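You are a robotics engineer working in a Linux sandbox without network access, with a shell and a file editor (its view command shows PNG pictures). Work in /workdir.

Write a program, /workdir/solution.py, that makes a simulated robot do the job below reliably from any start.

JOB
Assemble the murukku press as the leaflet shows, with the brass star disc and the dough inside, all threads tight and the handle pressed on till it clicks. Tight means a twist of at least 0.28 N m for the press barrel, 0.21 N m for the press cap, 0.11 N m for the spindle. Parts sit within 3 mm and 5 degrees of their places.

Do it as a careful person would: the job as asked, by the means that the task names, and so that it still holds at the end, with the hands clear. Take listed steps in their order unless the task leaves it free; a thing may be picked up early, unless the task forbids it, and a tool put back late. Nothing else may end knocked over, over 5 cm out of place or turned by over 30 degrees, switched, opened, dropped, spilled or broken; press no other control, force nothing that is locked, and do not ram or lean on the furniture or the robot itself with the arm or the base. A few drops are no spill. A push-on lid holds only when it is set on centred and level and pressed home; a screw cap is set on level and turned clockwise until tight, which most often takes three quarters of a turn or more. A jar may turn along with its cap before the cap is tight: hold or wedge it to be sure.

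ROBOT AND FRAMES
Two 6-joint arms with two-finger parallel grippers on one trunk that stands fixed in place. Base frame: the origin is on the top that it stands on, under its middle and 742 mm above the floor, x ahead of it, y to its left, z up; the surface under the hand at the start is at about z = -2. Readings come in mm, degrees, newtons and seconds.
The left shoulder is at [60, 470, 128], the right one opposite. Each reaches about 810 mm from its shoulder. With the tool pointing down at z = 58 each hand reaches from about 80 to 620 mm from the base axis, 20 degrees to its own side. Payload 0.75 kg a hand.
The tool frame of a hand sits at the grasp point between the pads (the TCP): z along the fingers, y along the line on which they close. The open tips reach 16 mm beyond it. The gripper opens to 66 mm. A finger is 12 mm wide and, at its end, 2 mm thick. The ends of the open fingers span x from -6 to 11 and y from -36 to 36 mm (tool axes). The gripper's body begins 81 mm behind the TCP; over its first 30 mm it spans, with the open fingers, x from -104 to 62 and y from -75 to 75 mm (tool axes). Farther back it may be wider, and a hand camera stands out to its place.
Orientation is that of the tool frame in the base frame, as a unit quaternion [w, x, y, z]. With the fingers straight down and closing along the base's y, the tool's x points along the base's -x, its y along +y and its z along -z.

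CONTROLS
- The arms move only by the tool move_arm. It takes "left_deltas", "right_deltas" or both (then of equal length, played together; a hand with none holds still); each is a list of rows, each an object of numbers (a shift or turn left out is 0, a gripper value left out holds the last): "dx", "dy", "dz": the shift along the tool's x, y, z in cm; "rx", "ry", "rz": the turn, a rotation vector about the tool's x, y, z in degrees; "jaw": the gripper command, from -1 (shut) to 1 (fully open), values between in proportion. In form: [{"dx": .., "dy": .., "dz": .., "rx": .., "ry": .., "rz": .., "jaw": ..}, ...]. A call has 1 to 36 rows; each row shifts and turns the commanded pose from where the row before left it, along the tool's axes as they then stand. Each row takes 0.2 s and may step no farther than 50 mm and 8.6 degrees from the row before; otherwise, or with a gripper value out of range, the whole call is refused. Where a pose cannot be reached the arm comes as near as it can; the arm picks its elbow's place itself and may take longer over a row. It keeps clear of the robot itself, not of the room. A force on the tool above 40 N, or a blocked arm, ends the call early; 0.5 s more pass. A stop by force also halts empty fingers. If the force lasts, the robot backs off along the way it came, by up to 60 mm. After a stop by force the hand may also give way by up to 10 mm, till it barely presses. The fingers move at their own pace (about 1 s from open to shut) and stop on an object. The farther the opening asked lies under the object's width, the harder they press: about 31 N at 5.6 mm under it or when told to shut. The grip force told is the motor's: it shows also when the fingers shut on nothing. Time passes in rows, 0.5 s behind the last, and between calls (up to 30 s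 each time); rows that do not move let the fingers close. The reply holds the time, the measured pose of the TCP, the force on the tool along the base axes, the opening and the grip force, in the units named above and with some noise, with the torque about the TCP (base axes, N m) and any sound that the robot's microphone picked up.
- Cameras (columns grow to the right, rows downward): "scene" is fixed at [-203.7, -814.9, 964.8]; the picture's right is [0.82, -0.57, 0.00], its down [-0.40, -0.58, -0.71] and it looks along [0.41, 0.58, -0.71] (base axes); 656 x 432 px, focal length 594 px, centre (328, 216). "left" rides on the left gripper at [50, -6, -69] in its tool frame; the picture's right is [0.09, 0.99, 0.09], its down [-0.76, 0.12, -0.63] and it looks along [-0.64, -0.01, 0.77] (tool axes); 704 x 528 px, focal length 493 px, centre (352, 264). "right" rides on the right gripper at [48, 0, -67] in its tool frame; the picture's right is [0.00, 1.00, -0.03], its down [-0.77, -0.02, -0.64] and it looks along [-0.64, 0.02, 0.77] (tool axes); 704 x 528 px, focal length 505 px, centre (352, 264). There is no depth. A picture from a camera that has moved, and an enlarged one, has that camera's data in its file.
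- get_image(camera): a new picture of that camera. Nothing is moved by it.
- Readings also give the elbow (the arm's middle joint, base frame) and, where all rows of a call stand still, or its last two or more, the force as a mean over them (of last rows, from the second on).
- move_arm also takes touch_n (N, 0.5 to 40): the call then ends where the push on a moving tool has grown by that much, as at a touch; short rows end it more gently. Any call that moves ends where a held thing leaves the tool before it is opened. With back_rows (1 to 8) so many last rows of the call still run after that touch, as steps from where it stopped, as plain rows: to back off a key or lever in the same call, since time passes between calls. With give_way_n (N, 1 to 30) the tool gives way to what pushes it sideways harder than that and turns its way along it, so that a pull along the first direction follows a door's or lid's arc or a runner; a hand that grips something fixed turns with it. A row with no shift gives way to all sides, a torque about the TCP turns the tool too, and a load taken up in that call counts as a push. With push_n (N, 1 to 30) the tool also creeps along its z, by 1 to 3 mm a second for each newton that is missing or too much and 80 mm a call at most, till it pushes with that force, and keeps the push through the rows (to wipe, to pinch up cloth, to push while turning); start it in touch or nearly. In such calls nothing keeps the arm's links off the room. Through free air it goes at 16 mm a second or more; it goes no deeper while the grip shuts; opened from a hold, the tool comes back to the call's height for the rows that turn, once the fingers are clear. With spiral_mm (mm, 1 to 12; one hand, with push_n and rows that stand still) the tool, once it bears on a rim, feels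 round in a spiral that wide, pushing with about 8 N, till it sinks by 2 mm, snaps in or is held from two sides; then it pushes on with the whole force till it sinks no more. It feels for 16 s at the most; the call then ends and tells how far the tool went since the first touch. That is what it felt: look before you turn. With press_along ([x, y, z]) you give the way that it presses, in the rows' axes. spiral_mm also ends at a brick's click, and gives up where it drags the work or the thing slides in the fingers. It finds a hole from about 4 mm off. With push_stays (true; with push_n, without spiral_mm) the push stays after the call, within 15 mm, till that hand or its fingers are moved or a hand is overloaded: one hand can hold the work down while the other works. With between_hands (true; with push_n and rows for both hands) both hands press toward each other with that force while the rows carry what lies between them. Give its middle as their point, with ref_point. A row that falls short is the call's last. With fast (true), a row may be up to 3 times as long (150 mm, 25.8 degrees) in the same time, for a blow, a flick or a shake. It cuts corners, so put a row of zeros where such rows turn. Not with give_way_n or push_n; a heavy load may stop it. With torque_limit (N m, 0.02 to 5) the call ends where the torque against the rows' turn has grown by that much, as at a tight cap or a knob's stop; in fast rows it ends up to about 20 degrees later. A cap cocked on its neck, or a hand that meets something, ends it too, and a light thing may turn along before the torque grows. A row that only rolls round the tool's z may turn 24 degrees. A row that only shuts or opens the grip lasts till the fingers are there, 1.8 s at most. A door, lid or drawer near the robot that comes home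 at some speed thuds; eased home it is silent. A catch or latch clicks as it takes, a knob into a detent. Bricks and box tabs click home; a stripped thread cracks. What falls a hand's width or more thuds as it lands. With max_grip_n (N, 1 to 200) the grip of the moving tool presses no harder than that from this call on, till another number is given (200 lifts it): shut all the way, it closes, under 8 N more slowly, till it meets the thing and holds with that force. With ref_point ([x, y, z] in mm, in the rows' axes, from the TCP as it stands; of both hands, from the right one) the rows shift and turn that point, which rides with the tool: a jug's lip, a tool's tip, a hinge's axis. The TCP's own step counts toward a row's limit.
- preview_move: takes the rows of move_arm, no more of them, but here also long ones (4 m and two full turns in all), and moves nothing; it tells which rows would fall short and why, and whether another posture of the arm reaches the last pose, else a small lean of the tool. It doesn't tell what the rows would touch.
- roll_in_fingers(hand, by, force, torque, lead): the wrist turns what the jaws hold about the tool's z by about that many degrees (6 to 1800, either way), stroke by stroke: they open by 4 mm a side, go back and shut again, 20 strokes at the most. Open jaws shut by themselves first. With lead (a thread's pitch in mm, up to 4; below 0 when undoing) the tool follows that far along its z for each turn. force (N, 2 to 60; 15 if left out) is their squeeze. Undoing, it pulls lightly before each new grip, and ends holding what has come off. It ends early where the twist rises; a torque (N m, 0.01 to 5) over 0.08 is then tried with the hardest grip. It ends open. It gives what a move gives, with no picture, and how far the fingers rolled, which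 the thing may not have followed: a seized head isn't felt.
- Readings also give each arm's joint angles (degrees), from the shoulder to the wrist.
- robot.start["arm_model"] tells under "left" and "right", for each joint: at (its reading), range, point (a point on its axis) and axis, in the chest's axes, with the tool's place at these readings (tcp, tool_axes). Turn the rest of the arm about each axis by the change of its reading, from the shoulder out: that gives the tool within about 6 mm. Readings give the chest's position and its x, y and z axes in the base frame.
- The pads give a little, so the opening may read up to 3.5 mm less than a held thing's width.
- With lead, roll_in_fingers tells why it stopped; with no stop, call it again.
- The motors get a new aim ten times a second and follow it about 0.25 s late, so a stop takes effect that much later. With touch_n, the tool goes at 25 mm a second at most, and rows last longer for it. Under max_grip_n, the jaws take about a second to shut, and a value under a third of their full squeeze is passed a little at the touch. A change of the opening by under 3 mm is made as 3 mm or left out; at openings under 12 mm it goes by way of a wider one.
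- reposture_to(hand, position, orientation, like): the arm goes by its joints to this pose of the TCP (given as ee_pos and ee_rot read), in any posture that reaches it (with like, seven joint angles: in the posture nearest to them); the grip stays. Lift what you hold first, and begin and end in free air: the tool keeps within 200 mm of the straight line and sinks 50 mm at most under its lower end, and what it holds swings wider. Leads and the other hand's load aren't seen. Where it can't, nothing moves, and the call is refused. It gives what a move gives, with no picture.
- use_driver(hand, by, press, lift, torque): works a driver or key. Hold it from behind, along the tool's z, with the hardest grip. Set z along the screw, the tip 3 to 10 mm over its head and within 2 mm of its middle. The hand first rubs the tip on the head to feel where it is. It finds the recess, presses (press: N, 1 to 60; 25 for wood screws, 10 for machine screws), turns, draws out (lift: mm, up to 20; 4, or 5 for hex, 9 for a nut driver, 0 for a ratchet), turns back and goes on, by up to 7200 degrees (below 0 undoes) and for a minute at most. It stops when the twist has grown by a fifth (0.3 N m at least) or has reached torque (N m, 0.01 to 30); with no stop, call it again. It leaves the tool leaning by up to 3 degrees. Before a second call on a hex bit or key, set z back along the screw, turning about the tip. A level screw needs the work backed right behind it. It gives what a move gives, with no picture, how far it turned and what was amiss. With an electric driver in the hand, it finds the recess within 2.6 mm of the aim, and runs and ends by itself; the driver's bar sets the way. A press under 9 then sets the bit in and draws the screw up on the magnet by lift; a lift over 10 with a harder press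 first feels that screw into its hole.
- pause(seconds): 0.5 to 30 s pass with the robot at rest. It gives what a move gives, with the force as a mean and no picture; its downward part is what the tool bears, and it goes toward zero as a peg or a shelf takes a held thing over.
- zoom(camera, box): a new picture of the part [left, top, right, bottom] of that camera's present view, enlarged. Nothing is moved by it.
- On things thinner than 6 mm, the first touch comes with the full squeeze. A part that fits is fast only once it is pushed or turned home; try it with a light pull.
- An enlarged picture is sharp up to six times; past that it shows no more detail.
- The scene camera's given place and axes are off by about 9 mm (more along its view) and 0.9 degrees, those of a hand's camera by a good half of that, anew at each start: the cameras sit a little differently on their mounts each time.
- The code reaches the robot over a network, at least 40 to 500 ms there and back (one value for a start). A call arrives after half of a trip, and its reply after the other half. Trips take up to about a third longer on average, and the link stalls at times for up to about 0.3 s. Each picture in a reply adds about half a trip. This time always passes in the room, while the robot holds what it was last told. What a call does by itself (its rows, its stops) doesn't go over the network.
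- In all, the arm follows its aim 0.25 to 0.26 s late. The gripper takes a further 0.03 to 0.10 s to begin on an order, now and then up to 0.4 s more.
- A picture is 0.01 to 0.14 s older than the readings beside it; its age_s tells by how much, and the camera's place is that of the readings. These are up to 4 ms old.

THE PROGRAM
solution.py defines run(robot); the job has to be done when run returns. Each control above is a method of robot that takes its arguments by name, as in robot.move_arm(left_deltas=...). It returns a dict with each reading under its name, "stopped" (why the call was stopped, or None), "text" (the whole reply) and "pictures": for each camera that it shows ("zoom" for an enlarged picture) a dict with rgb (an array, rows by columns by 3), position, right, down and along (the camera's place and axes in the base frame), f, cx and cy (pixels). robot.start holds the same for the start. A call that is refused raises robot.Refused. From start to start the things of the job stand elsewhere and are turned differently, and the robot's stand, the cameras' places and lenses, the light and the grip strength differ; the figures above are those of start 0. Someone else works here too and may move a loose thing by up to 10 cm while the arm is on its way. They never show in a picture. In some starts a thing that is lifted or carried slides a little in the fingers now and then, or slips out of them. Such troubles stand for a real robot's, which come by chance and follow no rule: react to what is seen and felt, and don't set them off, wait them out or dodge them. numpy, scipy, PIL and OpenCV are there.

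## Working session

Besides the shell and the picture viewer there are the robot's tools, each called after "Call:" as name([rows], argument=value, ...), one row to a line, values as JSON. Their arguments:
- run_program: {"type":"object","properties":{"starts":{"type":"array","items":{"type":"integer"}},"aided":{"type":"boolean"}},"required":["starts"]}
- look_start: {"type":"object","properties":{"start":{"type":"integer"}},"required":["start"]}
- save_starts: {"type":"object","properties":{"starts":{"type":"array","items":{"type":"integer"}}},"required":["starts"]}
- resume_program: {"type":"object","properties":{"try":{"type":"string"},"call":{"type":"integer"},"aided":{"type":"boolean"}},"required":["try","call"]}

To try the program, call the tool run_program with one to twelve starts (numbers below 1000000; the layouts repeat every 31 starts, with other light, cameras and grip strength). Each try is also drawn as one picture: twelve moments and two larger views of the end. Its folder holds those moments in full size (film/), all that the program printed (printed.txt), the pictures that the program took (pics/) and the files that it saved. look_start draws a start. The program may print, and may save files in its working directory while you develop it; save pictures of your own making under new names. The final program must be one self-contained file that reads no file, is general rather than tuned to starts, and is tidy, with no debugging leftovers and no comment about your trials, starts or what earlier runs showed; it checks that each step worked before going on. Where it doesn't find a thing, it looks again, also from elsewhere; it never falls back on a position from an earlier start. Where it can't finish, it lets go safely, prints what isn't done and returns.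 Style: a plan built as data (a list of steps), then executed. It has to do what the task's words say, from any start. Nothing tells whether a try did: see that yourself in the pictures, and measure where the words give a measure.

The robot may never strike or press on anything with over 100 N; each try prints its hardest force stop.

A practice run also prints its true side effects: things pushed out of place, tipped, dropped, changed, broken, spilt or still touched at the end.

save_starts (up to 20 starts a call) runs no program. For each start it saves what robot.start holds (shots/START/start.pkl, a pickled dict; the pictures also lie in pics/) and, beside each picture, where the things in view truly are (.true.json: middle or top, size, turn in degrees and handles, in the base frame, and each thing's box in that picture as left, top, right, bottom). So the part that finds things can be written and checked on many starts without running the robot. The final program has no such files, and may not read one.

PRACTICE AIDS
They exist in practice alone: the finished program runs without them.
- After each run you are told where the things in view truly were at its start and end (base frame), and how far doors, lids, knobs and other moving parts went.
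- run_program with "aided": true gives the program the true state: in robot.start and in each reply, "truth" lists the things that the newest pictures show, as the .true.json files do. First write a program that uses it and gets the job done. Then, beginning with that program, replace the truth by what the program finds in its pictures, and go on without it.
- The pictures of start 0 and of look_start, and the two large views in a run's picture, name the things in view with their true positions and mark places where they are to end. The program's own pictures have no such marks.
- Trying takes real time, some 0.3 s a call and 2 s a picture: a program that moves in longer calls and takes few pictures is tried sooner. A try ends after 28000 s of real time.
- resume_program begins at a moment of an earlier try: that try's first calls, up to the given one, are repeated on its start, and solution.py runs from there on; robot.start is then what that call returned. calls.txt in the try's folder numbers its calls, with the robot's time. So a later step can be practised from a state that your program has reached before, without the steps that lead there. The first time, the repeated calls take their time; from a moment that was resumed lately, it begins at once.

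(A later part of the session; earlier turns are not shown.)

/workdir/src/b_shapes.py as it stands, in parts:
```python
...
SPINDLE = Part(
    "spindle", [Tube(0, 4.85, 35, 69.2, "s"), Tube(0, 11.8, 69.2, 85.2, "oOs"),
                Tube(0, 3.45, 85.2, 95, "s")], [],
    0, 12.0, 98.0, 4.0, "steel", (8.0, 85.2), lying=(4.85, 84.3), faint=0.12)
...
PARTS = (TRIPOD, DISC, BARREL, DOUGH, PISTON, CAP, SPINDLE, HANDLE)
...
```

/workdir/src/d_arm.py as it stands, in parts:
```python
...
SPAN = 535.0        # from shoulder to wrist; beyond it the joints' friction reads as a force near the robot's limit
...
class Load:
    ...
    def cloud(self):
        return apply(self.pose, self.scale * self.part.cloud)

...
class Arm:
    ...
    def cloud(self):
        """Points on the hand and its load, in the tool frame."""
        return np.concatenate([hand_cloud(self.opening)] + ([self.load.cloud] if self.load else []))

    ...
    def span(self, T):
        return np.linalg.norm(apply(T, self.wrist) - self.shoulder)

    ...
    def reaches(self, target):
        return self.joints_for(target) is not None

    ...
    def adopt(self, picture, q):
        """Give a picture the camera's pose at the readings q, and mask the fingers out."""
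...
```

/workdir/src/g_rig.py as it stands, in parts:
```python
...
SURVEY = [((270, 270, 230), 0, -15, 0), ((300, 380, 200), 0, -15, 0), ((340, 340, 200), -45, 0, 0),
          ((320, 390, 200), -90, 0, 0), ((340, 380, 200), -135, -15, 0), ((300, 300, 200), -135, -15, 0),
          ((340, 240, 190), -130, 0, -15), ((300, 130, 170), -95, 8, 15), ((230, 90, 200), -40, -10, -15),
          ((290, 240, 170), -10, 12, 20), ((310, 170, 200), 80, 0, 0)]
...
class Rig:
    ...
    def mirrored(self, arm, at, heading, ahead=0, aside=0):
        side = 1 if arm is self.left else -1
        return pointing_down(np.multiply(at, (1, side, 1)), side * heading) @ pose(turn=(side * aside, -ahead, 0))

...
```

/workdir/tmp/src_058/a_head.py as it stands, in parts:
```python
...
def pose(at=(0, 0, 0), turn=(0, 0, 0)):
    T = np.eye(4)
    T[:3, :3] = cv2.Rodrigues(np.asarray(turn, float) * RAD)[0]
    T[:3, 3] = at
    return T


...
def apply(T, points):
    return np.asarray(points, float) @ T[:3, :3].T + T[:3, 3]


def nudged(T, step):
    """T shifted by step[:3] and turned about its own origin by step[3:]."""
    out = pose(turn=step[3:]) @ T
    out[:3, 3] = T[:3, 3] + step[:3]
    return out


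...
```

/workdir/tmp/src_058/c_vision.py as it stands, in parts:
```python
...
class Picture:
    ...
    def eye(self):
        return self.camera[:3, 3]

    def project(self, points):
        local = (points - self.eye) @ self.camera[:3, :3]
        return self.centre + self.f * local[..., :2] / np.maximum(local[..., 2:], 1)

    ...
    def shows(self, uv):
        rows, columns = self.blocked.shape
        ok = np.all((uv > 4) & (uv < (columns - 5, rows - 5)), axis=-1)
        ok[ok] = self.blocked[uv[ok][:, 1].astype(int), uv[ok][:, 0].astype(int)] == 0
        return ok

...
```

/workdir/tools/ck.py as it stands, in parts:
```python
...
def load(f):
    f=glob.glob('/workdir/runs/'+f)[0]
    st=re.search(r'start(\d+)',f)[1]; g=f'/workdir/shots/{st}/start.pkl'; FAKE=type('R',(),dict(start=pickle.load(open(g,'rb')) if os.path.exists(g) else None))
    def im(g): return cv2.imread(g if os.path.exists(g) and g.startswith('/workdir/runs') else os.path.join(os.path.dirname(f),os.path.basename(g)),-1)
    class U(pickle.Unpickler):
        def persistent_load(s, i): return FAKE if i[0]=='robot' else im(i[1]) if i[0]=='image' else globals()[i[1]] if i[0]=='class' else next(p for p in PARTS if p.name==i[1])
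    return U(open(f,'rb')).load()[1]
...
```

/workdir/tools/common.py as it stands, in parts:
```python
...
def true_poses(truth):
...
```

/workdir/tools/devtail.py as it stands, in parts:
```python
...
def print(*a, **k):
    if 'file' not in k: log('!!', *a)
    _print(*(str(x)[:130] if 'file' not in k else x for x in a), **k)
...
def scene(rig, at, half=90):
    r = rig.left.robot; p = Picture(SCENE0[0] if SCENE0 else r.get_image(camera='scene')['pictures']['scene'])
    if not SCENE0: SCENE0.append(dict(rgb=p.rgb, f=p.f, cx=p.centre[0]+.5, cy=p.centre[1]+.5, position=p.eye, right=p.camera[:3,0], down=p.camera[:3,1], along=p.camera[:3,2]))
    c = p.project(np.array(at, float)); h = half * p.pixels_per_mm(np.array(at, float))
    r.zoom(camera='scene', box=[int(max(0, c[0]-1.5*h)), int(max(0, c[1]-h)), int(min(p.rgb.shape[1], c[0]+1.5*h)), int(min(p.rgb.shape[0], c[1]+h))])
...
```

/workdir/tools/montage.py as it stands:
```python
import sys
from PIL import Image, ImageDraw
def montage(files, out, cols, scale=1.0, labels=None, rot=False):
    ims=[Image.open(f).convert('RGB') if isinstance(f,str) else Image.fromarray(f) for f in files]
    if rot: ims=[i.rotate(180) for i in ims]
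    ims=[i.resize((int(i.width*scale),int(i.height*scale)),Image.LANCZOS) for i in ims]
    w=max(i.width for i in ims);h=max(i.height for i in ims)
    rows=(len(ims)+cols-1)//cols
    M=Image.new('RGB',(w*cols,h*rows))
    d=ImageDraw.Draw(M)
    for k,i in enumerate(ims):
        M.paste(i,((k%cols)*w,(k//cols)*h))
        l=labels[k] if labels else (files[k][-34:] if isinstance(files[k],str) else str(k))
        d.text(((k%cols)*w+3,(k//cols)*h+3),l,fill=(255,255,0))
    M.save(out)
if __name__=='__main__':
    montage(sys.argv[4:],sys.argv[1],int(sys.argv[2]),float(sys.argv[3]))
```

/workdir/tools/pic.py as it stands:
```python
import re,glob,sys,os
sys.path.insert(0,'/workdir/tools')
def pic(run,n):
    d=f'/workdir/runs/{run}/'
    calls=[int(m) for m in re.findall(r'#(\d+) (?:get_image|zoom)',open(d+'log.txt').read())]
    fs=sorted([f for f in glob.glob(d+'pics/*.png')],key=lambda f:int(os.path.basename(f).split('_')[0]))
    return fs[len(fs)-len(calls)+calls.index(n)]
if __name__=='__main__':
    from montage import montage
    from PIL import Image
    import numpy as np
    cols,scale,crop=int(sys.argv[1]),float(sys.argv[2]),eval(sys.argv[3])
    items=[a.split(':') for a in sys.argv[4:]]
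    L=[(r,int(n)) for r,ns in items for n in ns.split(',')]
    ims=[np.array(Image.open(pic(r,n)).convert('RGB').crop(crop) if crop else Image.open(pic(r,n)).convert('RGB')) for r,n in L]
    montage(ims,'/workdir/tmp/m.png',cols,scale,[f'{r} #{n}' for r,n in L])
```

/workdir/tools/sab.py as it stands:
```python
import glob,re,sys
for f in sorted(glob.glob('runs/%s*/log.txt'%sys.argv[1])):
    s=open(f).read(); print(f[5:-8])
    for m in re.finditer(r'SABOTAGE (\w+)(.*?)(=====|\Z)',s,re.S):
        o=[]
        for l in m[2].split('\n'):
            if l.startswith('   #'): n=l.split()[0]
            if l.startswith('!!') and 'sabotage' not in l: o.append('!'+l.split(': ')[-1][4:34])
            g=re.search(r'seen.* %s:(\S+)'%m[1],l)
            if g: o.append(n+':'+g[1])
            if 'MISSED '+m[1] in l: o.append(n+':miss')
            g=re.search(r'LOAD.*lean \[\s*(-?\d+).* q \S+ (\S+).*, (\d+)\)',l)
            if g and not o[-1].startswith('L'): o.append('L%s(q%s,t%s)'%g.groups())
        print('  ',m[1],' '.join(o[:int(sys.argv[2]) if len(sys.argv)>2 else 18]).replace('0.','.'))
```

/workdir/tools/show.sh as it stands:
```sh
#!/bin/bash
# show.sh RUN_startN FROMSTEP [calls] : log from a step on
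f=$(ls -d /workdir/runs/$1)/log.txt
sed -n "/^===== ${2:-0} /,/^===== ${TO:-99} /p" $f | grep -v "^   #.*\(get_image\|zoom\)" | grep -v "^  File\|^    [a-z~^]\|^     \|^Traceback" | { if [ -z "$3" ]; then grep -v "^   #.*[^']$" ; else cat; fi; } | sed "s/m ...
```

Call:
run_program(starts=[74,75,76,79,81,82,83,84], aided=true)

```text
start 74: the program ran to its end; ended at 1297 s after 684 calls; force stops 0; side effects: none; picture: runs/061_start74/film.png
truly, at the start (base frame, mm): press tripod middle [406.0, 44.0, 36.0], turned -127.0 degrees; star disc middle [313.0, 280.0, 9.0], turned 77.0 degrees; dough roll middle [421.0, 394.0, 30.0], turned 55.0 degrees; piston middle [232.0, -154.0, 12.0], turned -141.0 degrees; press barrel middle [451.0, 279.0, 45.0], turned -77.0 degrees; press cap middle [389.0, -188.0, 14.0], turned 20.0 degrees; spindle middle [317.0, -328.0, 52.0], turned 53.0 degrees; wooden handle middle [225.0, -264.0, 9.0], turned 170.0 degrees; spindle tray middle [284.0, -228.0, 13.0], turned -114.0 degrees; murukku press leaflet middle [618.0, 8.0, 128.0], turned -96.0 degrees; noodle disc middle [305.0, 376.0, 9.0], turned -87.0 degrees; disc tray middle [376.0, 329.0, 1.0], turned -87.0 degrees
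truly, at the end (base frame, mm): press tripod middle [136.0, -97.0, 36.0], turned 177.0 degrees; dough roll middle [137.0, -80.0, 100.0], turned 16.0 degrees; piston middle [138.0, -78.0, 144.0], turned -129.0 degrees; press barrel middle [137.0, -77.0, 115.0], turned -58.0 degrees; press cap middle [137.0, -77.0, 168.0], turned 163.0 degrees; spindle middle [137.0, -77.0, 210.0], turned -123.0 degrees; wooden handle middle [137.0, -77.0, 259.0], turned -111.0 degrees; noodle disc middle [305.0, 376.0, 9.0], turned -87.0 degrees; spindle tray middle [284.0, -228.0, 13.0], turned -114.0 degrees; disc tray middle [376.0, 329.0, 1.0], turned -87.0 degrees; napkin middle [256.0, -523.0, 18.0], its own corners [[260.0, -505.0, -5.0], [233.0, -621.0, 3.0], [268.0, -642.0, -5.0], [347.0, -417.0, -5.0]], 30% lying open
set the barrel into the ring: sabotage
put the dough into the barrel: sabotage
set the spindle into the cap: sabotage
set the handle on the spindle: the handle sits askew in the fingers
ok 684 calls; real 1623 s

start 75: the program ran to its end; ended at 1606 s after 709 calls; force stops 0; side effects: none; picture: runs/061_start75/film.png
truly, at the start (base frame, mm): press tripod middle [275.0, -9.0, 33.0], turned 41.0 degrees; star disc middle [166.0, 196.0, 9.0], turned -47.0 degrees; dough roll middle [239.0, 350.0, 28.0], turned -180.0 degrees; piston middle [270.0, -245.0, 11.0], turned 151.0 degrees; press barrel middle [292.0, 246.0, 41.0], turned 127.0 degrees; press cap middle [384.0, -233.0, 12.0], turned 89.0 degrees; spindle middle [425.0, -329.0, 47.0], turned 2.0 degrees; wooden handle middle [311.0, -331.0, 8.0], turned -143.0 degrees; murukku press leaflet middle [518.0, 121.0, 127.0], turned -80.0 degrees; disc tray middle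 [213.0, 270.0, 1.0], turned -72.0 degrees; spindle tray middle [345.0, -283.0, 12.0], turned -83.0 degrees; noodle disc middle [130.0, 299.0, 9.0], turned -72.0 degrees
truly, at the end (base frame, mm): press tripod middle [162.0, -62.0, 33.0], turned 13.0 degrees; dough roll middle [167.0, -81.0, 92.0], turned -161.0 degrees; piston middle [166.0, -79.0, 132.0], turned 174.0 degrees; press barrel middle [165.0, -80.0, 106.0], turned -162.0 degrees; press cap middle [165.0, -80.0, 154.0], turned 60.0 degrees; spindle middle [165.0, -80.0, 193.0], turned 18.0 degrees; wooden handle middle [165.0, -80.0, 239.0], turned -101.0 degrees; spindle tray middle [345.0, -283.0, 12.0], turned -83.0 degrees; disc tray middle [213.0, 270.0, 1.0], turned -72.0 degrees; noodle disc middle [130.0, 299.0, 9.0], turned -72.0 degrees; napkin middle [382.0, -538.0, 18.0], its own corners [[379.0, -519.0, -5.0], [393.0, -638.0, 3.0], [432.0, -646.0, -5.0], [432.0, -408.0, -5.0]], 30% lying open; murukku press leaflet middle [529.0, 122.0, 127.0], turned -79.0 degrees
set the barrel into the ring: sabotage
put the dough into the barrel: sabotage
set the spindle into the cap: sabotage
ok 709 calls; real 1952 s

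start 76: the program ran to its end; ended at 2851 s after 793 calls; force stops 0; side effects: press spindle was dropped, not set down; picture: runs/061_start76/film.png
truly, at the start (base frame, mm): press tripod middle [292.0, 0.0, 39.0], turned 85.0 degrees; star disc middle [242.0, 236.0, 12.0], turned 115.0 degrees; dough roll middle [343.0, 349.0, 33.0], turned 94.0 degrees; piston middle [229.0, -277.0, 16.0], turned -59.0 degrees; press barrel middle [382.0, 221.0, 47.0], turned 105.0 degrees; press cap middle [368.0, -256.0, 17.0], turned 38.0 degrees; spindle middle [394.0, -378.0, 54.0], turned 140.0 degrees; wooden handle middle [289.0, -363.0, 13.0], turned -35.0 degrees; disc tray middle [312.0, 288.0, 5.0], turned -85.0 degrees; murukku press leaflet middle [589.0, -55.0, 132.0], turned -94.0 degrees; spindle tray middle [318.0, -320.0, 17.0], turned -91.0 degrees
truly, at the end (base frame, mm): press tripod middle [147.0, -61.0, 39.0], turned 24.0 degrees; dough roll middle [156.0, -79.0, 100.0], turned 72.0 degrees; press barrel middle [155.0, -78.0, 114.0], turned -63.0 degrees; press cap middle [155.0, -78.0, 165.0], turned 153.0 degrees; spindle middle [416.0, -366.0, 35.0], turned 99.0 degrees; wooden handle middle [289.0, -363.0, 13.0], turned -35.0 degrees; spindle tray middle [318.0, -320.0, 17.0], turned -91.0 degrees; disc tray middle [312.0, 288.0, 5.0], turned -85.0 degrees; napkin middle [271.0, -606.0, 22.0], its own corners [[273.0, -588.0, 0.0], [255.0, -706.0, 7.0], [291.0, -724.0, 0.0], [355.0, -495.0, 0.0]], 30% lying open; murukku press leaflet middle [589.0, -55.0, 132.0], turned -94.0 degrees
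lay the star disc into the ring: stopped in row 5 (left hand): the held thing left the tool; the commanded pose is now the measure
set the barrel into the ring: sabotage
set the barrel into the ring: stopped in row 12 (right hand): the held thing left the tool; the commanded pose is now the measured
put the dough into the barrel: the dough has been moved
put the dough into the barrel: sabotage
set the spindle into the cap: sabotage
set the spindle into the cap: the spindle is not to be seen
set the spindle into the cap: the spindle is not to be seen
set the spindle into the cap: the spindle is not to be seen
set the spindle into the cap: the spindle is not to be seen
set the spindle into the cap: the spindle is not to be seen
set the spindle into the cap: the spindle is not to be seen
set the spindle into the cap: the spindle is not to be seen
Not done: set the spindle into the cap

start 79: the program ran to its end; ended at 1126 s after 673 calls; force stops 0; side effects: none; picture: runs/061_start79/film.png
truly, at the start (base frame, mm): press tripod middle [216.0, -23.0, 33.0], turned 43.0 degrees; star disc middle [172.0, 233.0, 6.0], turned -88.0 degrees; dough roll middle [296.0, 330.0, 27.0], turned -138.0 degrees; piston middle [202.0, -261.0, 10.0], turned 134.0 degrees; press barrel middle [317.0, 225.0, 41.0], turned -109.0 degrees; press cap middle [377.0, -212.0, 11.0], turned -105.0 degrees; spindle middle [395.0, -330.0, 48.0], turned -157.0 degrees; wooden handle middle [247.0, -360.0, 6.0], turned 49.0 degrees; disc tray middle [246.0, 275.0, -1.0], turned -90.0 degrees; noodle disc middle [175.0, 322.0, 6.0], turned -90.0 degrees; murukku press leaflet middle [539.0, -3.0, 125.0], turned -86.0 degrees; spindle tray middle [305.0, -295.0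, 11.0], turned -75.0 degrees
truly, at the end (base frame, mm): press tripod middle [153.0, -69.0, 33.0], turned 3.0 degrees; dough roll middle [156.0, -87.0, 95.0], turned 120.0 degrees; press barrel middle [154.0, -88.0, 110.0], turned -122.0 degrees; press cap middle [154.0, -88.0, 161.0], turned -29.0 degrees; spindle middle [154.0, -88.0, 202.0], turned -90.0 degrees; wooden handle middle [154.0, -88.0, 250.0], turned 75.0 degrees; spindle tray middle [304.0, -295.0, 11.0], turned -75.0 degrees; disc tray middle [246.0, 275.0, -1.0], turned -90.0 degrees; noodle disc middle [175.0, 322.0, 6.0], turned -90.0 degrees; napkin middle [334.0, -606.0, 16.0], its own corners [[333.0, -588.0, -7.0], [335.0, -707.0, 1.0], [373.0, -719.0, -7.0], [397.0, -482.0, -7.0]], 30% lying open; murukku press leaflet middle [539.0, -3.0, 125.0], turned -86.0 degrees
lay the star disc into the ring: stopped in row 14 (left hand): the held thing left the tool; the commanded pose is now the measur
set the barrel into the ring: sabotage
put the dough into the barrel: sabotage
set the cap on the barrel: the cap has been moved
set the spindle into the cap: sabotage
ok 673 calls; real 1346 s

start 81: the program ran to its end; ended at 878 s after 289 calls; force stops 0; side effects: none; picture: runs/061_start81/film.png
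truly, at the start (base frame, mm): press tripod middle [358.0, -22.0, 27.0], turned 108.0 degrees; star disc middle [188.0, 195.0, 5.0], turned 137.0 degrees; dough roll middle [250.0, 343.0, 23.0], turned -16.0 degrees; piston middle [230.0, -297.0, 6.0], turned 20.0 degrees; press barrel middle [291.0, 263.0, 35.0], turned -161.0 degrees; press cap middle [364.0, -287.0, 7.0], turned 85.0 degrees; spindle middle [358.0, -379.0, 41.0], turned 19.0 degrees; wooden handle middle [246.0, -388.0, 3.0], turned 136.0 degrees; disc tray middle [223.0, 265.0, -3.0], turned -63.0 degrees; noodle disc middle [144.0, 279.0, 5.0], turned -63.0 degrees; murukku press leaflet middle [549.0, 24.0, 124.0], turned -84.0 degrees; spindle tray middle [305.0, -330.0, 7.0], turned -83.0 degrees
truly, at the end (base frame, mm): press tripod middle [158.0, -81.0, 27.0], turned 128.0 degrees; star disc middle [171.0, -71.0, 55.0], turned 115.0 degrees; dough roll middle [249.0, 344.0, 23.0], turned -15.0 degrees; piston middle [230.0, -297.0, 6.0], turned 20.0 degrees; press barrel middle [212.0, -30.0, 17.0], turned 36.0 degrees; press cap middle [364.0, -287.0, 7.0], turned 85.0 degrees; spindle middle [358.0, -379.0, 41.0], turned 19.0 degrees; wooden handle middle [246.0, -388.0, 3.0], turned 136.0 degrees; spindle tray middle [305.0, -330.0, 7.0], turned -83.0 degrees; disc tray middle [223.0, 266.0, -3.0], turned -63.0 degrees; noodle disc middle [143.0, 279.0, 5.0], turned -63.0 degrees; napkin middle [341.0, -606.0, 14.0], its own corners [[340.0, -587.0, -9.0], [342.0, -706.0, -1.0], [380.0, -718.0, -9.0], [404.0, -481.0, -9.0]], 30% lying open; murukku press leaflet middle [551.0, 24.0, 124.0], turned -84.0 degrees
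set the barrel into the ring: sabotage
set the barrel into the ring: the barrel is not to be seen
set the barrel into the ring: the barrel is not to be seen
set the barrel into the ring: the barrel is not to be seen
set the barrel into the ring: the barrel is not to be seen
set the barrel into the ring: the barrel is not to be seen
set the barrel into the ring: the barrel is not to be seen
set the barrel into the ring: the barrel is not to be seen
Not done: set the barrel into the ring

start 82: the program ran to its end; ended at 1286 s after 648 calls; force stops 0; side effects: none; picture: runs/061_start82/film.png
truly, at the start (base frame, mm): press tripod middle [369.0, -39.0, 40.0], turned -173.0 degrees; star disc middle [200.0, 182.0, 12.0], turned 109.0 degrees; dough roll middle [347.0, 267.0, 33.0], turned 6.0 degrees; piston middle [210.0, -281.0, 15.0], turned -173.0 degrees; press barrel middle [345.0, 200.0, 48.0], turned -9.0 degrees; press cap middle [371.0, -246.0, 17.0], turned -65.0 degrees; spindle middle [389.0, -354.0, 55.0], turned 156.0 degrees; wooden handle middle [253.0, -386.0, 12.0], turned 179.0 degrees; disc tray middle [268.0, 235.0, 4.0], turned -84.0 degrees; noodle disc middle [189.0, 274.0, 12.0], turned -84.0 degrees; murukku press leaflet middle [560.0, -99.0, 131.0], turned -87.0 degrees; spindle tray middle [300.0, -309.0, 16.0], turned -81.0 degrees
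truly, at the end (base frame, mm): press tripod middle [145.0, -112.0, 40.0], turned 162.0 degrees; dough roll middle [151.0, -93.0, 103.0], turned -66.0 degrees; press barrel middle [151.0, -93.0, 118.0], turned -5.0 degrees; press cap middle [151.0, -93.0, 171.0], turned 28.0 degrees; spindle middle [151.0, -93.0, 212.0], turned 129.0 degrees; wooden handle middle [151.0, -93.0, 262.0], turned -102.0 degrees; spindle tray middle [300.0, -309.0, 16.0], turned -81.0 degrees; noodle disc middle [189.0, 274.0, 12.0], turned -84.0 degrees; disc tray middle [268.0, 235.0, 4.0], turned -84.0 degrees; napkin middle [279.0, -629.0, 21.0], its own corners [[280.0, -610.0, -1.0], [269.0, -729.0, 6.0], [306.0, -744.0, -1.0], [355.0, -512.0, -1.0]], 30% lying open; murukku press leaflet middle [560.0, -99.0, 131.0], turned -87.0 degrees
set the barrel into the ring: sabotage
put the dough into the barrel: sabotage
set the spindle into the cap: sabotage
ok 648 calls; real 1558 s

start 83: the program ran to its end; ended at 1461 s after 783 calls; force stops 0; side effects: none; picture: runs/061_start83/film.png
truly, at the start (base frame, mm): press tripod middle [193.0, -42.0, 33.0], turned -177.0 degrees; star disc middle [139.0, 171.0, 5.0], turned 108.0 degrees; dough roll middle [265.0, 300.0, 26.0], turned -147.0 degrees; piston middle [220.0, -190.0, 8.0], turned -148.0 degrees; press barrel middle [286.0, 201.0, 41.0], turned -132.0 degrees; press cap middle [363.0, -175.0, 10.0], turned -73.0 degrees; spindle middle [375.0, -285.0, 48.0], turned 98.0 degrees; wooden handle middle [251.0, -320.0, 5.0], turned 167.0 degrees; murukku press leaflet middle [516.0, 29.0, 124.0], turned -80.0 degrees; spindle tray middle [285.0, -242.0, 9.0], turned -79.0 degrees; disc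 tray middle [201.0, 236.0, -3.0], turned -81.0 degrees; noodle disc middle [120.0, 274.0, 5.0], turned -81.0 degrees
truly, at the end (base frame, mm): press tripod middle [157.0, -94.0, 33.0], turned -122.0 degrees; dough roll middle [141.0, -87.0, 96.0], turned 16.0 degrees; piston middle [141.0, -84.0, 140.0], turned -111.0 degrees; press barrel middle [141.0, -84.0, 111.0], turned 80.0 degrees; press cap middle [141.0, -84.0, 164.0], turned 144.0 degrees; spindle middle [141.0, -84.0, 206.0], turned 58.0 degrees; wooden handle middle [141.0, -84.0, 255.0], turned -103.0 degrees; spindle tray middle [285.0, -243.0, 9.0], turned -79.0 degrees; disc tray middle [201.0, 236.0, -3.0], turned -81.0 degrees; noodle disc middle [120.0, 275.0, 5.0], turned -81.0 degrees; napkin middle [319.0, -528.0, 14.0], its own corners [[316.0, -509.0, -8.0], [325.0, -628.0, -1.0], [364.0, -638.0, -8.0], [374.0, -400.0, -8.0]], 30% lying open; murukku press leaflet middle [516.0, 29.0, 124.0], turned -80.0 degrees
set the barrel into the ring: sabotage
set the barrel into the ring: the barrel does not sit right
put the dough into the barrel: sabotage
put the dough into the barrel: the dough does not sit right
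set the spindle into the cap: sabotage
ok 783 calls; real 1799 s

start 84: the program ran to its end; ended at 1833 s after 679 calls; force stops 0; side effects: none; picture: runs/061_start84/film.png
truly, at the start (base frame, mm): press tripod middle [382.0, -92.0, 40.0], turned -153.0 degrees; star disc middle [186.0, 140.0, 12.0], turned 111.0 degrees; dough roll middle [278.0, 287.0, 34.0], turned -40.0 degrees; piston middle [291.0, -304.0, 16.0], turned -90.0 degrees; press barrel middle [309.0, 194.0, 48.0], turned 116.0 degrees; press cap middle [454.0, -249.0, 18.0], turned -21.0 degrees; spindle middle [471.0, -390.0, 56.0], turned 17.0 degrees; wooden handle middle [339.0, -394.0, 13.0], turned -161.0 degrees; disc tray middle [242.0, 215.0, 5.0], turned -74.0 degrees; spindle tray middle [380.0, -330.0, 17.0], turned -75.0 degrees; noodle disc middle [157.0, 245.0, 12.0], turned -74.0 degrees; murukku press leaflet middle [566.0, 29.0, 132.0], turned -77.0 degrees
truly, at the end (base frame, mm): press tripod middle [171.0, -86.0, 40.0], turned -106.0 degrees; dough roll middle [245.0, 182.0, 26.0], turned -17.0 degrees; piston middle [291.0, -304.0, 16.0], turned -90.0 degrees; press barrel middle [153.0, -81.0, 118.0], turned 119.0 degrees; press cap middle [454.0, -249.0, 18.0], turned -21.0 degrees; spindle middle [471.0, -390.0, 56.0], turned 17.0 degrees; wooden handle middle [339.0, -394.0, 13.0], turned -161.0 degrees; spindle tray middle [380.0, -330.0, 17.0], turned -75.0 degrees; disc tray middle [242.0, 215.0, 5.0], turned -74.0 degrees; noodle disc middle [157.0, 245.0, 12.0], turned -74.0 degrees; napkin middle [429.0, -626.0, 22.0], its own corners [[425.0, -608.0, 0.0], [442.0, -726.0, 8.0], [482.0, -733.0, 0.0], [475.0, -495.0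, 0.0]], 30% lying open; murukku press leaflet middle [566.0, 29.0, 132.0], turned -77.0 degrees
find the parts: not to be seen: spindle
find the parts: not to be seen: spindle
set the barrel into the ring: sabotage
set the barrel into the ring: stopped in row 6 (left hand): the held thing left the tool; the commanded pose is now the measured o
put the dough into the barrel: sabotage
put the dough into the barrel: the dough is not to be seen
put the dough into the barrel: the dough is not to be seen
put the dough into the barrel: the dough is not to be seen
put the dough into the barrel: the dough is not to be seen
put the dough into the barrel: the dough is not to be seen
put the dough into the barrel: the dough is not to be seen
put the dough into the barrel: the dough is not to be seen
Not done: put the dough into the barrel
```

```bash
cd /workdir && python tools/sab.py 061 9 | cut -c1-190 | grep -A3 "76\|81\|84"; W=170 TO=1 tools/show.sh 061_start84 0 | grep -v "seen |" | cut -c1-150 | sed -n 9,40p; W=170 TO=12 tools/show.sh 061_start74 11 | head -14
```

```text
   barrel #117:.84/1.0 #120:.93/1.0 L-57(q1.0,t89) #137:.87/.8 #140:.81/1.0 L-43(q.96,t1) #158:.96/1.0 L-19(q.96,t0) #183:.95/1.0
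   dough #285:.98/.8 #288:.96/1.0 L-25(q.91,t0) #319:.94/.8
   spindle #468:.91/1.0 #471:.74/1.0 L-44(q.82,t2) #490:.86/1.0 L0(q.82,t3) #520:.86/1.0 #522:.86/1.0
061_start75
--
   spindle #519:miss #522:.91/1.0 #525:.84/1.0 L-44(q.9,t1) #540:.93/1.0 L0(q.95,t1) #564:.92/1.0 #566:.85/1.0
061_start76
   barrel #135:.99/1.0 #139:.93/.9 L-57(q1.0,t90) #168:1.00/1.0 L-45(q1.0,t166) #188:.99/1.0 #191:1.00/1.0 !held thing left the tool; the  #202:.97/.9
   dough #375:.94/1.0 #378:.96/1.0 L-26(q.93,t0) #417:.85/.4
   spindle #567:miss #570:miss #572:miss #574:miss #576:miss #578:miss #580:miss #582:miss #584:miss
061_start79
   barrel #134:.98/.9 #137:.96/1.0 L-19(q1.0,t1) #159:.93/1.0 #161:.99/1.0
   dough #265:.85/1.0 L-25(q.9,t0) #289:.94/.6
   spindle #462:miss #465:.93/1.0 #468:.84/1.0 L51(q.86,t2) #494:.89/1.0 L0(q.86,t1) #523:.86/1.0 #525:.87/1.0
061_start81
   barrel #121:miss #124:.92/1.0 #127:.97/1.0 L52(q.97,t179) #158:.86/.9 #161:miss #164:miss #166:miss #168:miss
061_start82
   barrel #122:.97/1.0 L-19(q.98,t0) #143:.95/1.0 #145:.94/1.0
--
   spindle #449:miss #452:.86/1.0 #455:.79/1.0 L-45(q.77,t0) #476:.78/.7 #479:.81/1.0 L50(q.92,t3) #498:.90/1.0 L0(q.92,t2)
061_start83
   barrel #112:miss #115:miss #117:miss #119:.87/1.0 #123:1.00/.9 L41(q1.0,t161) #142:.96/1.0 L-19(q.99,t179) #159:.97/.9
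   dough #360:.93/1.0 #363:.95/1.0 L-39(q1.0,t174) #384:.97/1.0 L-25(q.97,t180) #410:.93/.5 !dough does not sit right #413:.89/.6 #415:.95/.5
   spindle #595:.89/1.0 #598:.73/1.0 L-43(q.77,t1) #615:.89/1.0 L0(q.87,t1) #650:.88/1.0 #652:.85/1.0
061_start84
   barrel #364:.97/.9 #367:.85/1.0 L-57(q1.0,t90) #384:1.00/1.0 L-43(q.95,t13) #402:.95/1.0 #405:.98/1.0 !held thing left the tool; the  #416:.96/.8
   dough #558:.78/.8 #562:miss #565:miss #567:miss #569:miss #571:miss !dough is not to be seen #575:.87/.6 #578:miss
 seen tripod:0.90/0.9 piston:0.82/0.6 | cost 67.1 s 1.059 table -1.6 new ['tripod'] 3.2s
 seen barrel:0.97/1.0 | cost 68.8 s 1.061 table -1.9 new [] 1.2s
 seen barrel:0.97/0.9 | cost 71.0 s 1.062 table -2.3 new [] 2.1s
 seen barrel:0.98/1.0 dough:0.85/0.9 | cost 75.4 s 1.062 table -2.2 new [] 1.4s
 seen piston:0.95/1.0 cap:0.96/1.0 | cost 79.5 s 1.065 table -2.0 new ['cap'] 1.8s
 seen piston:0.97/1.0 cap:0.93/1.0 handle:0.97/1.0 | cost 86.1 s 1.066 table -2.5 new ['handle'] 1.9s
 seen tripod:0.92/0.7 piston:0.95/0.6 cap:0.96/1.0 | cost 95.5 s 1.064 table -2.8 new [] 1.0s
 seen piston:0.97/1.0 handle:0.93/0.8 | cost 106.3 s 1.064 table -2.7 new [] .9s
 seen piston:0.94/1.0 cap:0.89/0.6 handle:1.00/1.0 | cost 119.1 s 1.063 table -1.7 new [] .8s
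 seen piston:0.92/1.0 | cost 119.9 s 1.063 table -1.7 new [] .6s
 seen tripod:0.94/0.8 | cost 120.7 s 1.063 table -1.8 new [] 1.0s
 seen star disc:0.96/1.0 | cost 121.8 s 1.063 table -1.8 new [] 1.0s
 seen tripod:0.94/1.0 | cost 122.5 s 1.063 table -1.8 new [] .9s
 seen tripod:0.93/1.0 cap:0.95/0.6 | cost 126.6 s 1.062 table -1.9 new [] 1.2s
 seen piston:0.95/1.0 handle:0.98/1.0 | cost 130.0 s 1.062 table -1.9 new [] .9s
 seen barrel:0.90/0.7 | cost 131.0 s 1.062 table -2.1 new [] .7s
 seen star disc:0.98/0.6 | cost 133.8 s 1.062 table -2.0 new [] .8s
 seen dough:0.80/1.0 | cost 135.2 s 1.062 table -2.1 new [] .7s
 seen barrel:0.99/0.6 | cost 135.9 s 1.062 table -2.1 new [] .8s
 seen dough:0.95/1.0 | cost 138.3 s 1.062 table -2.1 new [] .8s
 seen barrel:0.92/0.6 dough:0.90/1.0 | cost 141.4 s 1.061 table -2.1 new [] .8s
 seen dough:0.85/0.7 | cost 143.9 s 1.061 table -2.0 new [] .8s
 seen barrel:0.96/1.0 dough:0.83/0.9 | cost 147.0 s 1.061 table -1.9 new [] .8s
 seen barrel:0.99/1.0 | cost 147.9 s 1.061 table -1.9 new [] .8s
 seen piston:0.93/1.0 | cost 148.8 s 1.061 table -1.9 new [] .7s
 seen piston:0.95/1.0 | cost 149.6 s 1.061 table -1.9 new [] .8s
 seen handle:0.89/0.7 | cost 152.9 s 1.061 table -1.8 new [] .9s
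 seen piston:0.99/0.6 | cost 153.4 s 1.061 table -1.8 new [] .8s
 seen tripod:0.94/0.9 | cost 154.3 s 1.060 table -1.8 new [] 1.0s
!! find the parts: not to be seen: spindle
 seen barrel:0.85/0.7 dough:0.86/1.0 | cost 156.8 s 1.060 table -1.8 new [] .9s
 seen dough:0.85/1.0 | cost 169.9 s 1.061 table -1.8 new [] .6s
===== 11 set the handle on the spindle
 seen handle:0.90/0.9 | cost 315.6 s 1.073 table -3.9 new ['handle'] 1.8s
 settled 0 calls, miss [0.22 1.24 -. .15 -.07 -.04]
 settled 0 calls, miss [-.26 -.08 .5 -.29 -.06 -.07]
 LOAD handle foot [2.99 .14 19.51] lean [-.12 -.24] moved [0. . .] q .4 .71 253 vs truth (([2.04, 4.38, 7.86]), 5)
 seen cap:0.89/0.6 spindle:0.83/1.0 | cost 318.2 s 1.074 table -3.9 new [] 1.6s
 LOAD handle foot [2.99 .14 19.51] lean [-.12 -.24] moved [0. . .] q .29 .72 253 vs truth (([1.88, 3.49, 8.65]), 5)
 settled 2 calls, miss [0.13 -2.51 6.89 -.41 .16 .03]
 LOAD handle foot [2.99 .14 19.51] lean [-.12 -.24] moved [0. . .] q .24 .68 253 vs truth (([2.64, 3.23, 2.63]), 1)
 DRIFT [0. .] [0] offset [0.13 -2.51 6.89]
!! set the handle on the spindle: the handle sits askew in the fingers
 DIP 2.8 [-.04 -.46 -2.04]
 seen handle:0.93/1.0 | cost 320.7 s 1.074 table -3.9 new [] .8s
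 settled 0 calls, miss [-.34 -.4 .01 -.17 -.09 -.32]
```

```bash
cd /workdir && python tools/pic.py 4 0.45 None 061_start84:26,28,30,32,34,36,38,40,42,44,46 ; grep -n "get_image" runs/061_start84/log.txt | sed -n 10,24p | awk '{printf "%s %s ", $2, $5}'; grep -n "spindle:" runs/061_start84/log.txt | head -3 | cut -c1-170; sed -n 1,22p <(grep "seen" runs/061_start84/log.txt) | cut -c1-120 | tail -11
```

```text
#21 'left'} #23 'left'} #26 'right'} #28 'right'} #30 'right'} #32 'right'} #34 'right'} #36 'right'} #38 'right'} #40 'right'} #42 'right'} #44 'right'} #46 'right'} #50 'left'} #52 'left'} 491:  seen piston:0.97/1.0 spindle:0.82/0.7 | cost 454.4 s 1.061 table -1.9 new ['spindle'] slack [-0.01  0.1   0.01  0.02  0.    0.01] 1.2s
  seen piston:0.95/1.0 cap:0.96/1.0 | cost 79.5 s 1.065 table -2.0 new ['cap'] slack [ 0.   -0.01 -0.01  0.    0.   -0. 
  seen piston:0.97/1.0 cap:0.93/1.0 handle:0.97/1.0 | cost 86.1 s 1.066 table -2.5 new ['handle'] slack [-0.01  0.05  0.
  seen tripod:0.92/0.7 piston:0.95/0.6 cap:0.96/1.0 | cost 95.5 s 1.064 table -2.8 new [] slack [ 0.13  0.02 -0.23 -0.01
  seen piston:0.97/1.0 handle:0.93/0.8 | cost 106.3 s 1.064 table -2.7 new [] slack [-0.12 -0.05 -0.06 -0.02  0.02 -0.  
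  seen piston:0.94/1.0 cap:0.89/0.6 handle:1.00/1.0 | cost 119.1 s 1.063 table -1.7 new [] slack [ 0.23 -0.07 -0.06 -0.0
  seen piston:0.92/1.0 | cost 119.9 s 1.063 table -1.7 new [] slack [ 0.03  0.02  0.01  0.   -0.01 -0.  ] 0.6s
  seen tripod:0.94/0.8 | cost 120.7 s 1.063 table -1.8 new [] slack [ 0.03 -0.02 -0.06 -0.01  0.01 -0.02] 1.0s
  seen star disc:0.96/1.0 | cost 121.8 s 1.063 table -1.8 new [] slack [ 0.04  0.02  0.03  0.01 -0.   -0.01] 1.0s
  seen tripod:0.94/1.0 | cost 122.5 s 1.063 table -1.8 new [] slack [-0.05 -0.01 -0.02 -0.01  0.01 -0.01] 0.9s
  seen tripod:0.93/1.0 cap:0.95/0.6 | cost 126.6 s 1.062 table -1.9 new [] slack [ 0.01  0.02 -0.08  0.01  0.02 -0.02] 1
  seen piston:0.95/1.0 handle:0.98/1.0 | cost 130.0 s 1.062 table -1.9 new [] slack [-0.02  0.13 -0.04  0.02  0.   -0.04
```

View /workdir/tmp/m.png

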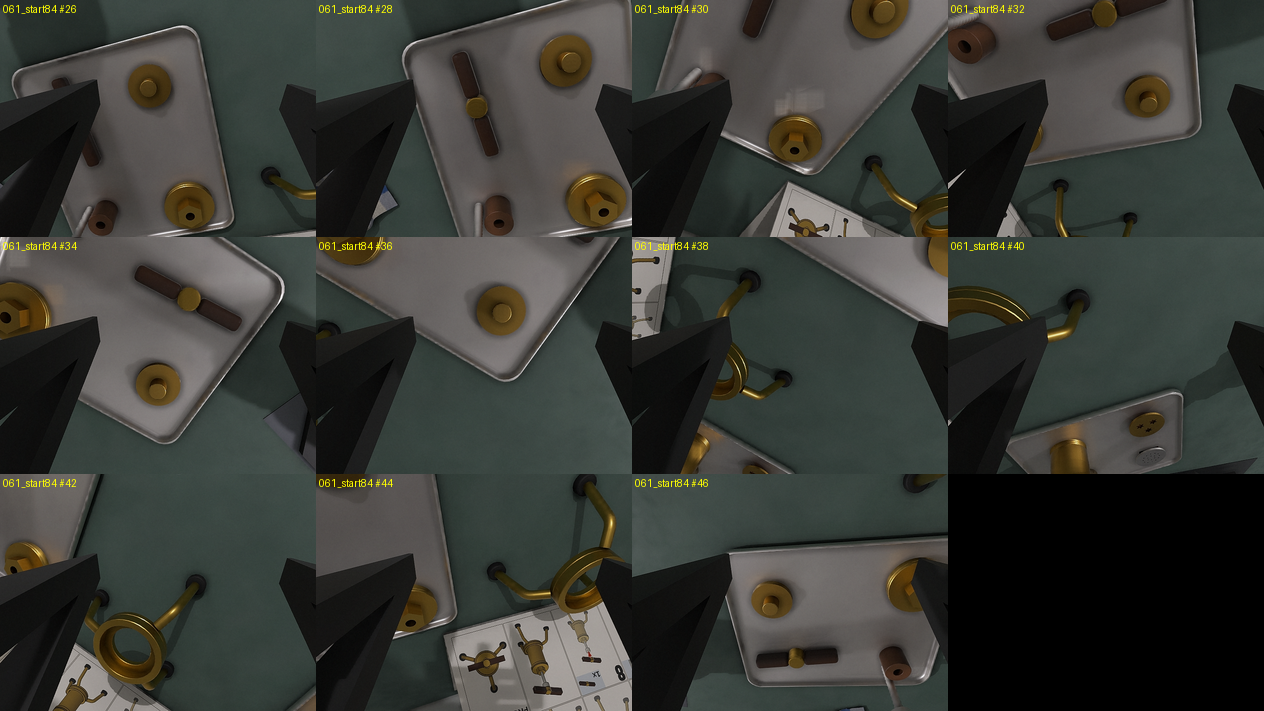

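```bash
cd /workdir && ls shots | wc -l && cat tools/lib.py | head -20 && sed -n 1,30p tools/common.py | cut -c1-170 && cat > tools/cover.py <<'EOF'
import sys; sys.path.insert(0,'tools')
exec(open('tools/ck.py').read())
LAY=[]
for f in sorted(glob.glob('shots/*/pics/*scene.true.json')+glob.glob('shots/*/*scene*.true.json')):
    t=json.load(open(f)); t=t if isinstance(t,list) else t.get('things',t)
    LAY.append((f.split('/')[1],true_poses(t)))
print(len(LAY))
for p in PARTS:
    a=np.array([L[p][:3,3] for _,L in LAY if p in L]); print(p.name,len(a),a.min(0).round(),a.max(0).round())
RIGS=[load(f[5:]) for f in sorted(glob.glob('runs/05[017]*/ck_*_s0.pkl')+glob.glob('runs/061*/ck_*_s0.pkl'))[::2]]
M=[]
for r in RIGS:
    M.append([(a.camera_mount,(lambda a:(setattr(a,'opening',66),a.adopt(copy(a.first_picture),a.q))[1])(a)) for a in r.arms])
pickle.dump(([(n,{p.name:T for p,T in L.items()}) for n,L in LAY],[[(m,p.blocked,p.f,p.centre) for m,p in x] for x in M]),open('tmp/cover.pkl','wb'))
EOF
python tools/cover.py
```

```text
40
import os
os.environ['OMP_NUM_THREADS']='1';os.environ['OPENBLAS_NUM_THREADS']='1'
import sys,glob,pickle,time,json
sys.path.insert(0,'/workdir/tools')
from montage import montage
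for _f in sorted(glob.glob('/workdir/src/[a-j]_*.py')): exec(compile(open(_f).read(),_f,'exec'))
exec(open('/workdir/tools/common.py').read())
np.set_printoptions(suppress=True,linewidth=200,precision=2)
TN={'tripod':'press tripod','star disc':'star disc','barrel':'press barrel','dough':'dough roll','piston':'piston','cap':'press cap','spindle':'spindle','handle':'wooden 
def true_poses(truth):
    T={t['name']:t for t in truth};out={}
    for p in PARTS:
        t=T.get(TN[p.name])
        if t is None: continue
        P=pose([*t['centre'][:2],t['foot_top_z'][0]],(0,0,t['yaw']))
        if p is TRIPOD: P=P@pose((0,-18.2*t['size'][0]/146.7,0))
        out[p]=P
    return out
def draw(im,pic,part,T,s,col=(0,255,255),r=0):
    P,_=part.outline(apply(inverse(T),pic.eye)/s)
    for u in pic.project(apply(T,s*P)).clip(-9,2000):
        cv2.circle(im,(int(round(u[0])),int(round(u[1]))),r,col,-1)
    return im
40
tripod 40 [ 192. -104.  -10.] [421. 100.  -1.]
star disc 40 [108. 109.   3.] [353. 327.  11.]
barrel 40 [246. 123.  -5.] [471. 342.   3.]
dough 40 [204. 248.  -5.] [471. 410.   3.]
piston 39 [ 151. -340.   -5.] [ 291. -154.    4.]
cap 40 [ 318. -353.   -5.] [ 454. -175.    4.]
spindle 40 [ 317. -410.   -5.] [ 471. -285.    4.]
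handle 39 [ 220. -422.   -5.] [ 339. -264.    4.]
```

```bash
cd /workdir && cat > tools/cover2.py <<'EOF'
import sys; sys.path.insert(0,'tools')
exec(open('tools/ck.py').read())
LAY,M=pickle.load(open('tmp/cover.pkl','rb'))
rig=load('061_start84/ck_*_s0.pkl'); rng=np.random.default_rng(0)
cases=[]
for n,L in LAY:
    for k in rng.choice(len(M),6,replace=False):
        cases.append((n,k,{p:pose(np.r_[rng.normal(0,8,2),0])@L[p.name] for p in PARTS if p.name in L},nudged(np.eye(4),np.r_[0,0,0,rng.normal(0,2.5,3)])))
def cover(view):
    out=np.zeros((len(cases),len(PARTS),2),bool)
    for a,arm in enumerate(rig.arms):
        V=rig.mirrored(arm,*view); fr=copy(arm.first_picture)
        for i,(n,k,L,E) in enumerate(cases):
            m,fr.blocked,fr.f,fr.centre=M[k][a]; fr.camera=V@E@m
            for j,p in enumerate(PARTS):
                if p not in L: out[i,j]=True; continue
                pts=apply(L[p],p.cloud[p.cloud[:,2]>(35 if p is SPINDLE else -1)])
                out[i,j,a]=fr.shows(fr.project(pts)).mean()>0.85 and np.linalg.norm(pts.mean(0)-fr.eye)<380
    return out
C=[cover(v) for v in SURVEY]; tot=sum(c.astype(int) for c in C).sum(2)
def rep(t): return ' '.join('%s %d/%d'%(p.name,(t[:,j]==0).sum(),(t[:,j]<=1).sum()) for j,p in enumerate(PARTS))
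print(len(cases),rep(tot))
for v,c in zip(SURVEY,C): print(v,c.any(2).mean(0).round(2), round(rig.right.span(rig.mirrored(rig.right,*v))))
cands=[((x,y,z),h,l,0) for x in (300,350,380) for y in (260,330,400) for z in (200,240) for h in (-30,0,30,60) for l in (0,15)]
cands=[v for v in cands if rig.right.span(rig.mirrored(rig.right,*v))<SPAN and rig.right.reaches(rig.mirrored(rig.right,*v))]
CC={v:cover(v).sum(2) for v in cands}
for _ in range(3):
    v=min(CC,key=lambda v:(0.25**(tot+CC[v])).sum()); tot=tot+CC.pop(v); print(v,rep(tot))
EOF
time python tools/cover2.py
```

```text
240 tripod 0/26 star disc 6/43 barrel 1/1 dough 0/7 piston 0/5 cap 0/0 spindle 0/3 handle 1/5
((270, 270, 230), 0, -15, 0) [0.   0.46 0.62 0.92 0.72 0.98 0.78 0.65] 442
((300, 380, 200), 0, -15, 0) [0.   0.15 0.07 0.55 0.32 0.17 0.87 0.55] 404
((340, 340, 200), -45, 0, 0) [0.   0.19 0.41 0.65 0.21 0.92 0.84 0.05] 411
((320, 390, 200), -90, 0, 0) [0.   0.48 0.71 0.75 0.56 0.89 0.77 0.6 ] 384
((340, 380, 200), -135, -15, 0) [0.   0.58 0.18 0.69 0.87 0.29 0.72 0.93] 381
((300, 300, 200), -135, -15, 0) [0.   0.88 0.26 0.53 0.96 0.64 0.19 0.58] 393
((340, 240, 190), -130, 0, -15) [0.62 0.32 0.55 0.06 0.24 0.18 0.   0.05] 402
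((300, 130, 170), -95, 8, 15) [0.55 0.02 0.06 0.   0.03 0.   0.   0.02] 491
((230, 90, 200), -40, -10, -15) [0.82 0.2  0.4  0.11 0.06 0.46 0.02 0.02] 538
((290, 240, 170), -10, 12, 20) [0.24 0.08 0.62 0.16 0.02 0.53 0.02 0.02] 340
((310, 170, 200), 80, 0, 0) [0.   0.57 0.52 0.71 0.71 0.8  0.93 0.57] 476
((300, 260, 200), 60, 15, 0) tripod 0/26 star disc 6/43 barrel 1/1 dough 0/3 piston 0/5 cap 0/0 spindle 0/1 handle 0/2
((300, 260, 240), 0, 0, 0) tripod 0/23 star disc 6/43 barrel 0/1 dough 0/3 piston 0/5 cap 0/0 spindle 0/0 handle 0/2
((300, 260, 200), 60, 0, 0) tripod 0/23 star disc 6/43 barrel 0/1 dough 0/2 piston 0/5 cap 0/0 spindle 0/0 handle 0/1
real	0m21.369s
user	0m21.204s
sys	0m0.131s
```

```bash
cd /workdir && sed -i 's/rng.normal(0,8,2)/rng.normal(0,22,2)/; s/rng.choice(len(M),6,/rng.choice(len(M),10,/; s/mean()>0.85/mean()>(0.72 if p is TRIPOD else 0.9)/; s/^cands=\[((x.*/cands=[((x,y,z),h,l,0) for x in (250,300,350) for y in (200,260,330) for z in (200,240) for h in (-130,-90,-45,0,30,60,100) for l in (-15,0,15)]/' tools/cover2.py && python tools/cover2.py | grep -v "\[" 
```

```text
400 tripod 2/19 star disc 17/90 barrel 3/15 dough 2/18 piston 1/30 cap 0/1 spindle 8/20 handle 9/41
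((250, 200, 200), 100, -15, 0) tripod 2/19 star disc 6/35 barrel 3/15 dough 2/13 piston 0/11 cap 0/1 spindle 8/19 handle 4/14
((350, 330, 240), 0, -15, 0) tripod 2/19 star disc 6/35 barrel 0/8 dough 0/3 piston 0/11 cap 0/1 spindle 0/8 handle 3/12
((250, 260, 200), -130, -15, 0) tripod 2/18 star disc 0/8 barrel 0/8 dough 0/3 piston 0/2 cap 0/1 spindle 0/8 handle 3/12
```

```bash
cd /workdir && python tools/pic.py 3 0.6 None 061_start76:567,570,578 061_start81:158,161,164 061_start84:558,562,565
```

```text
(no output)
```

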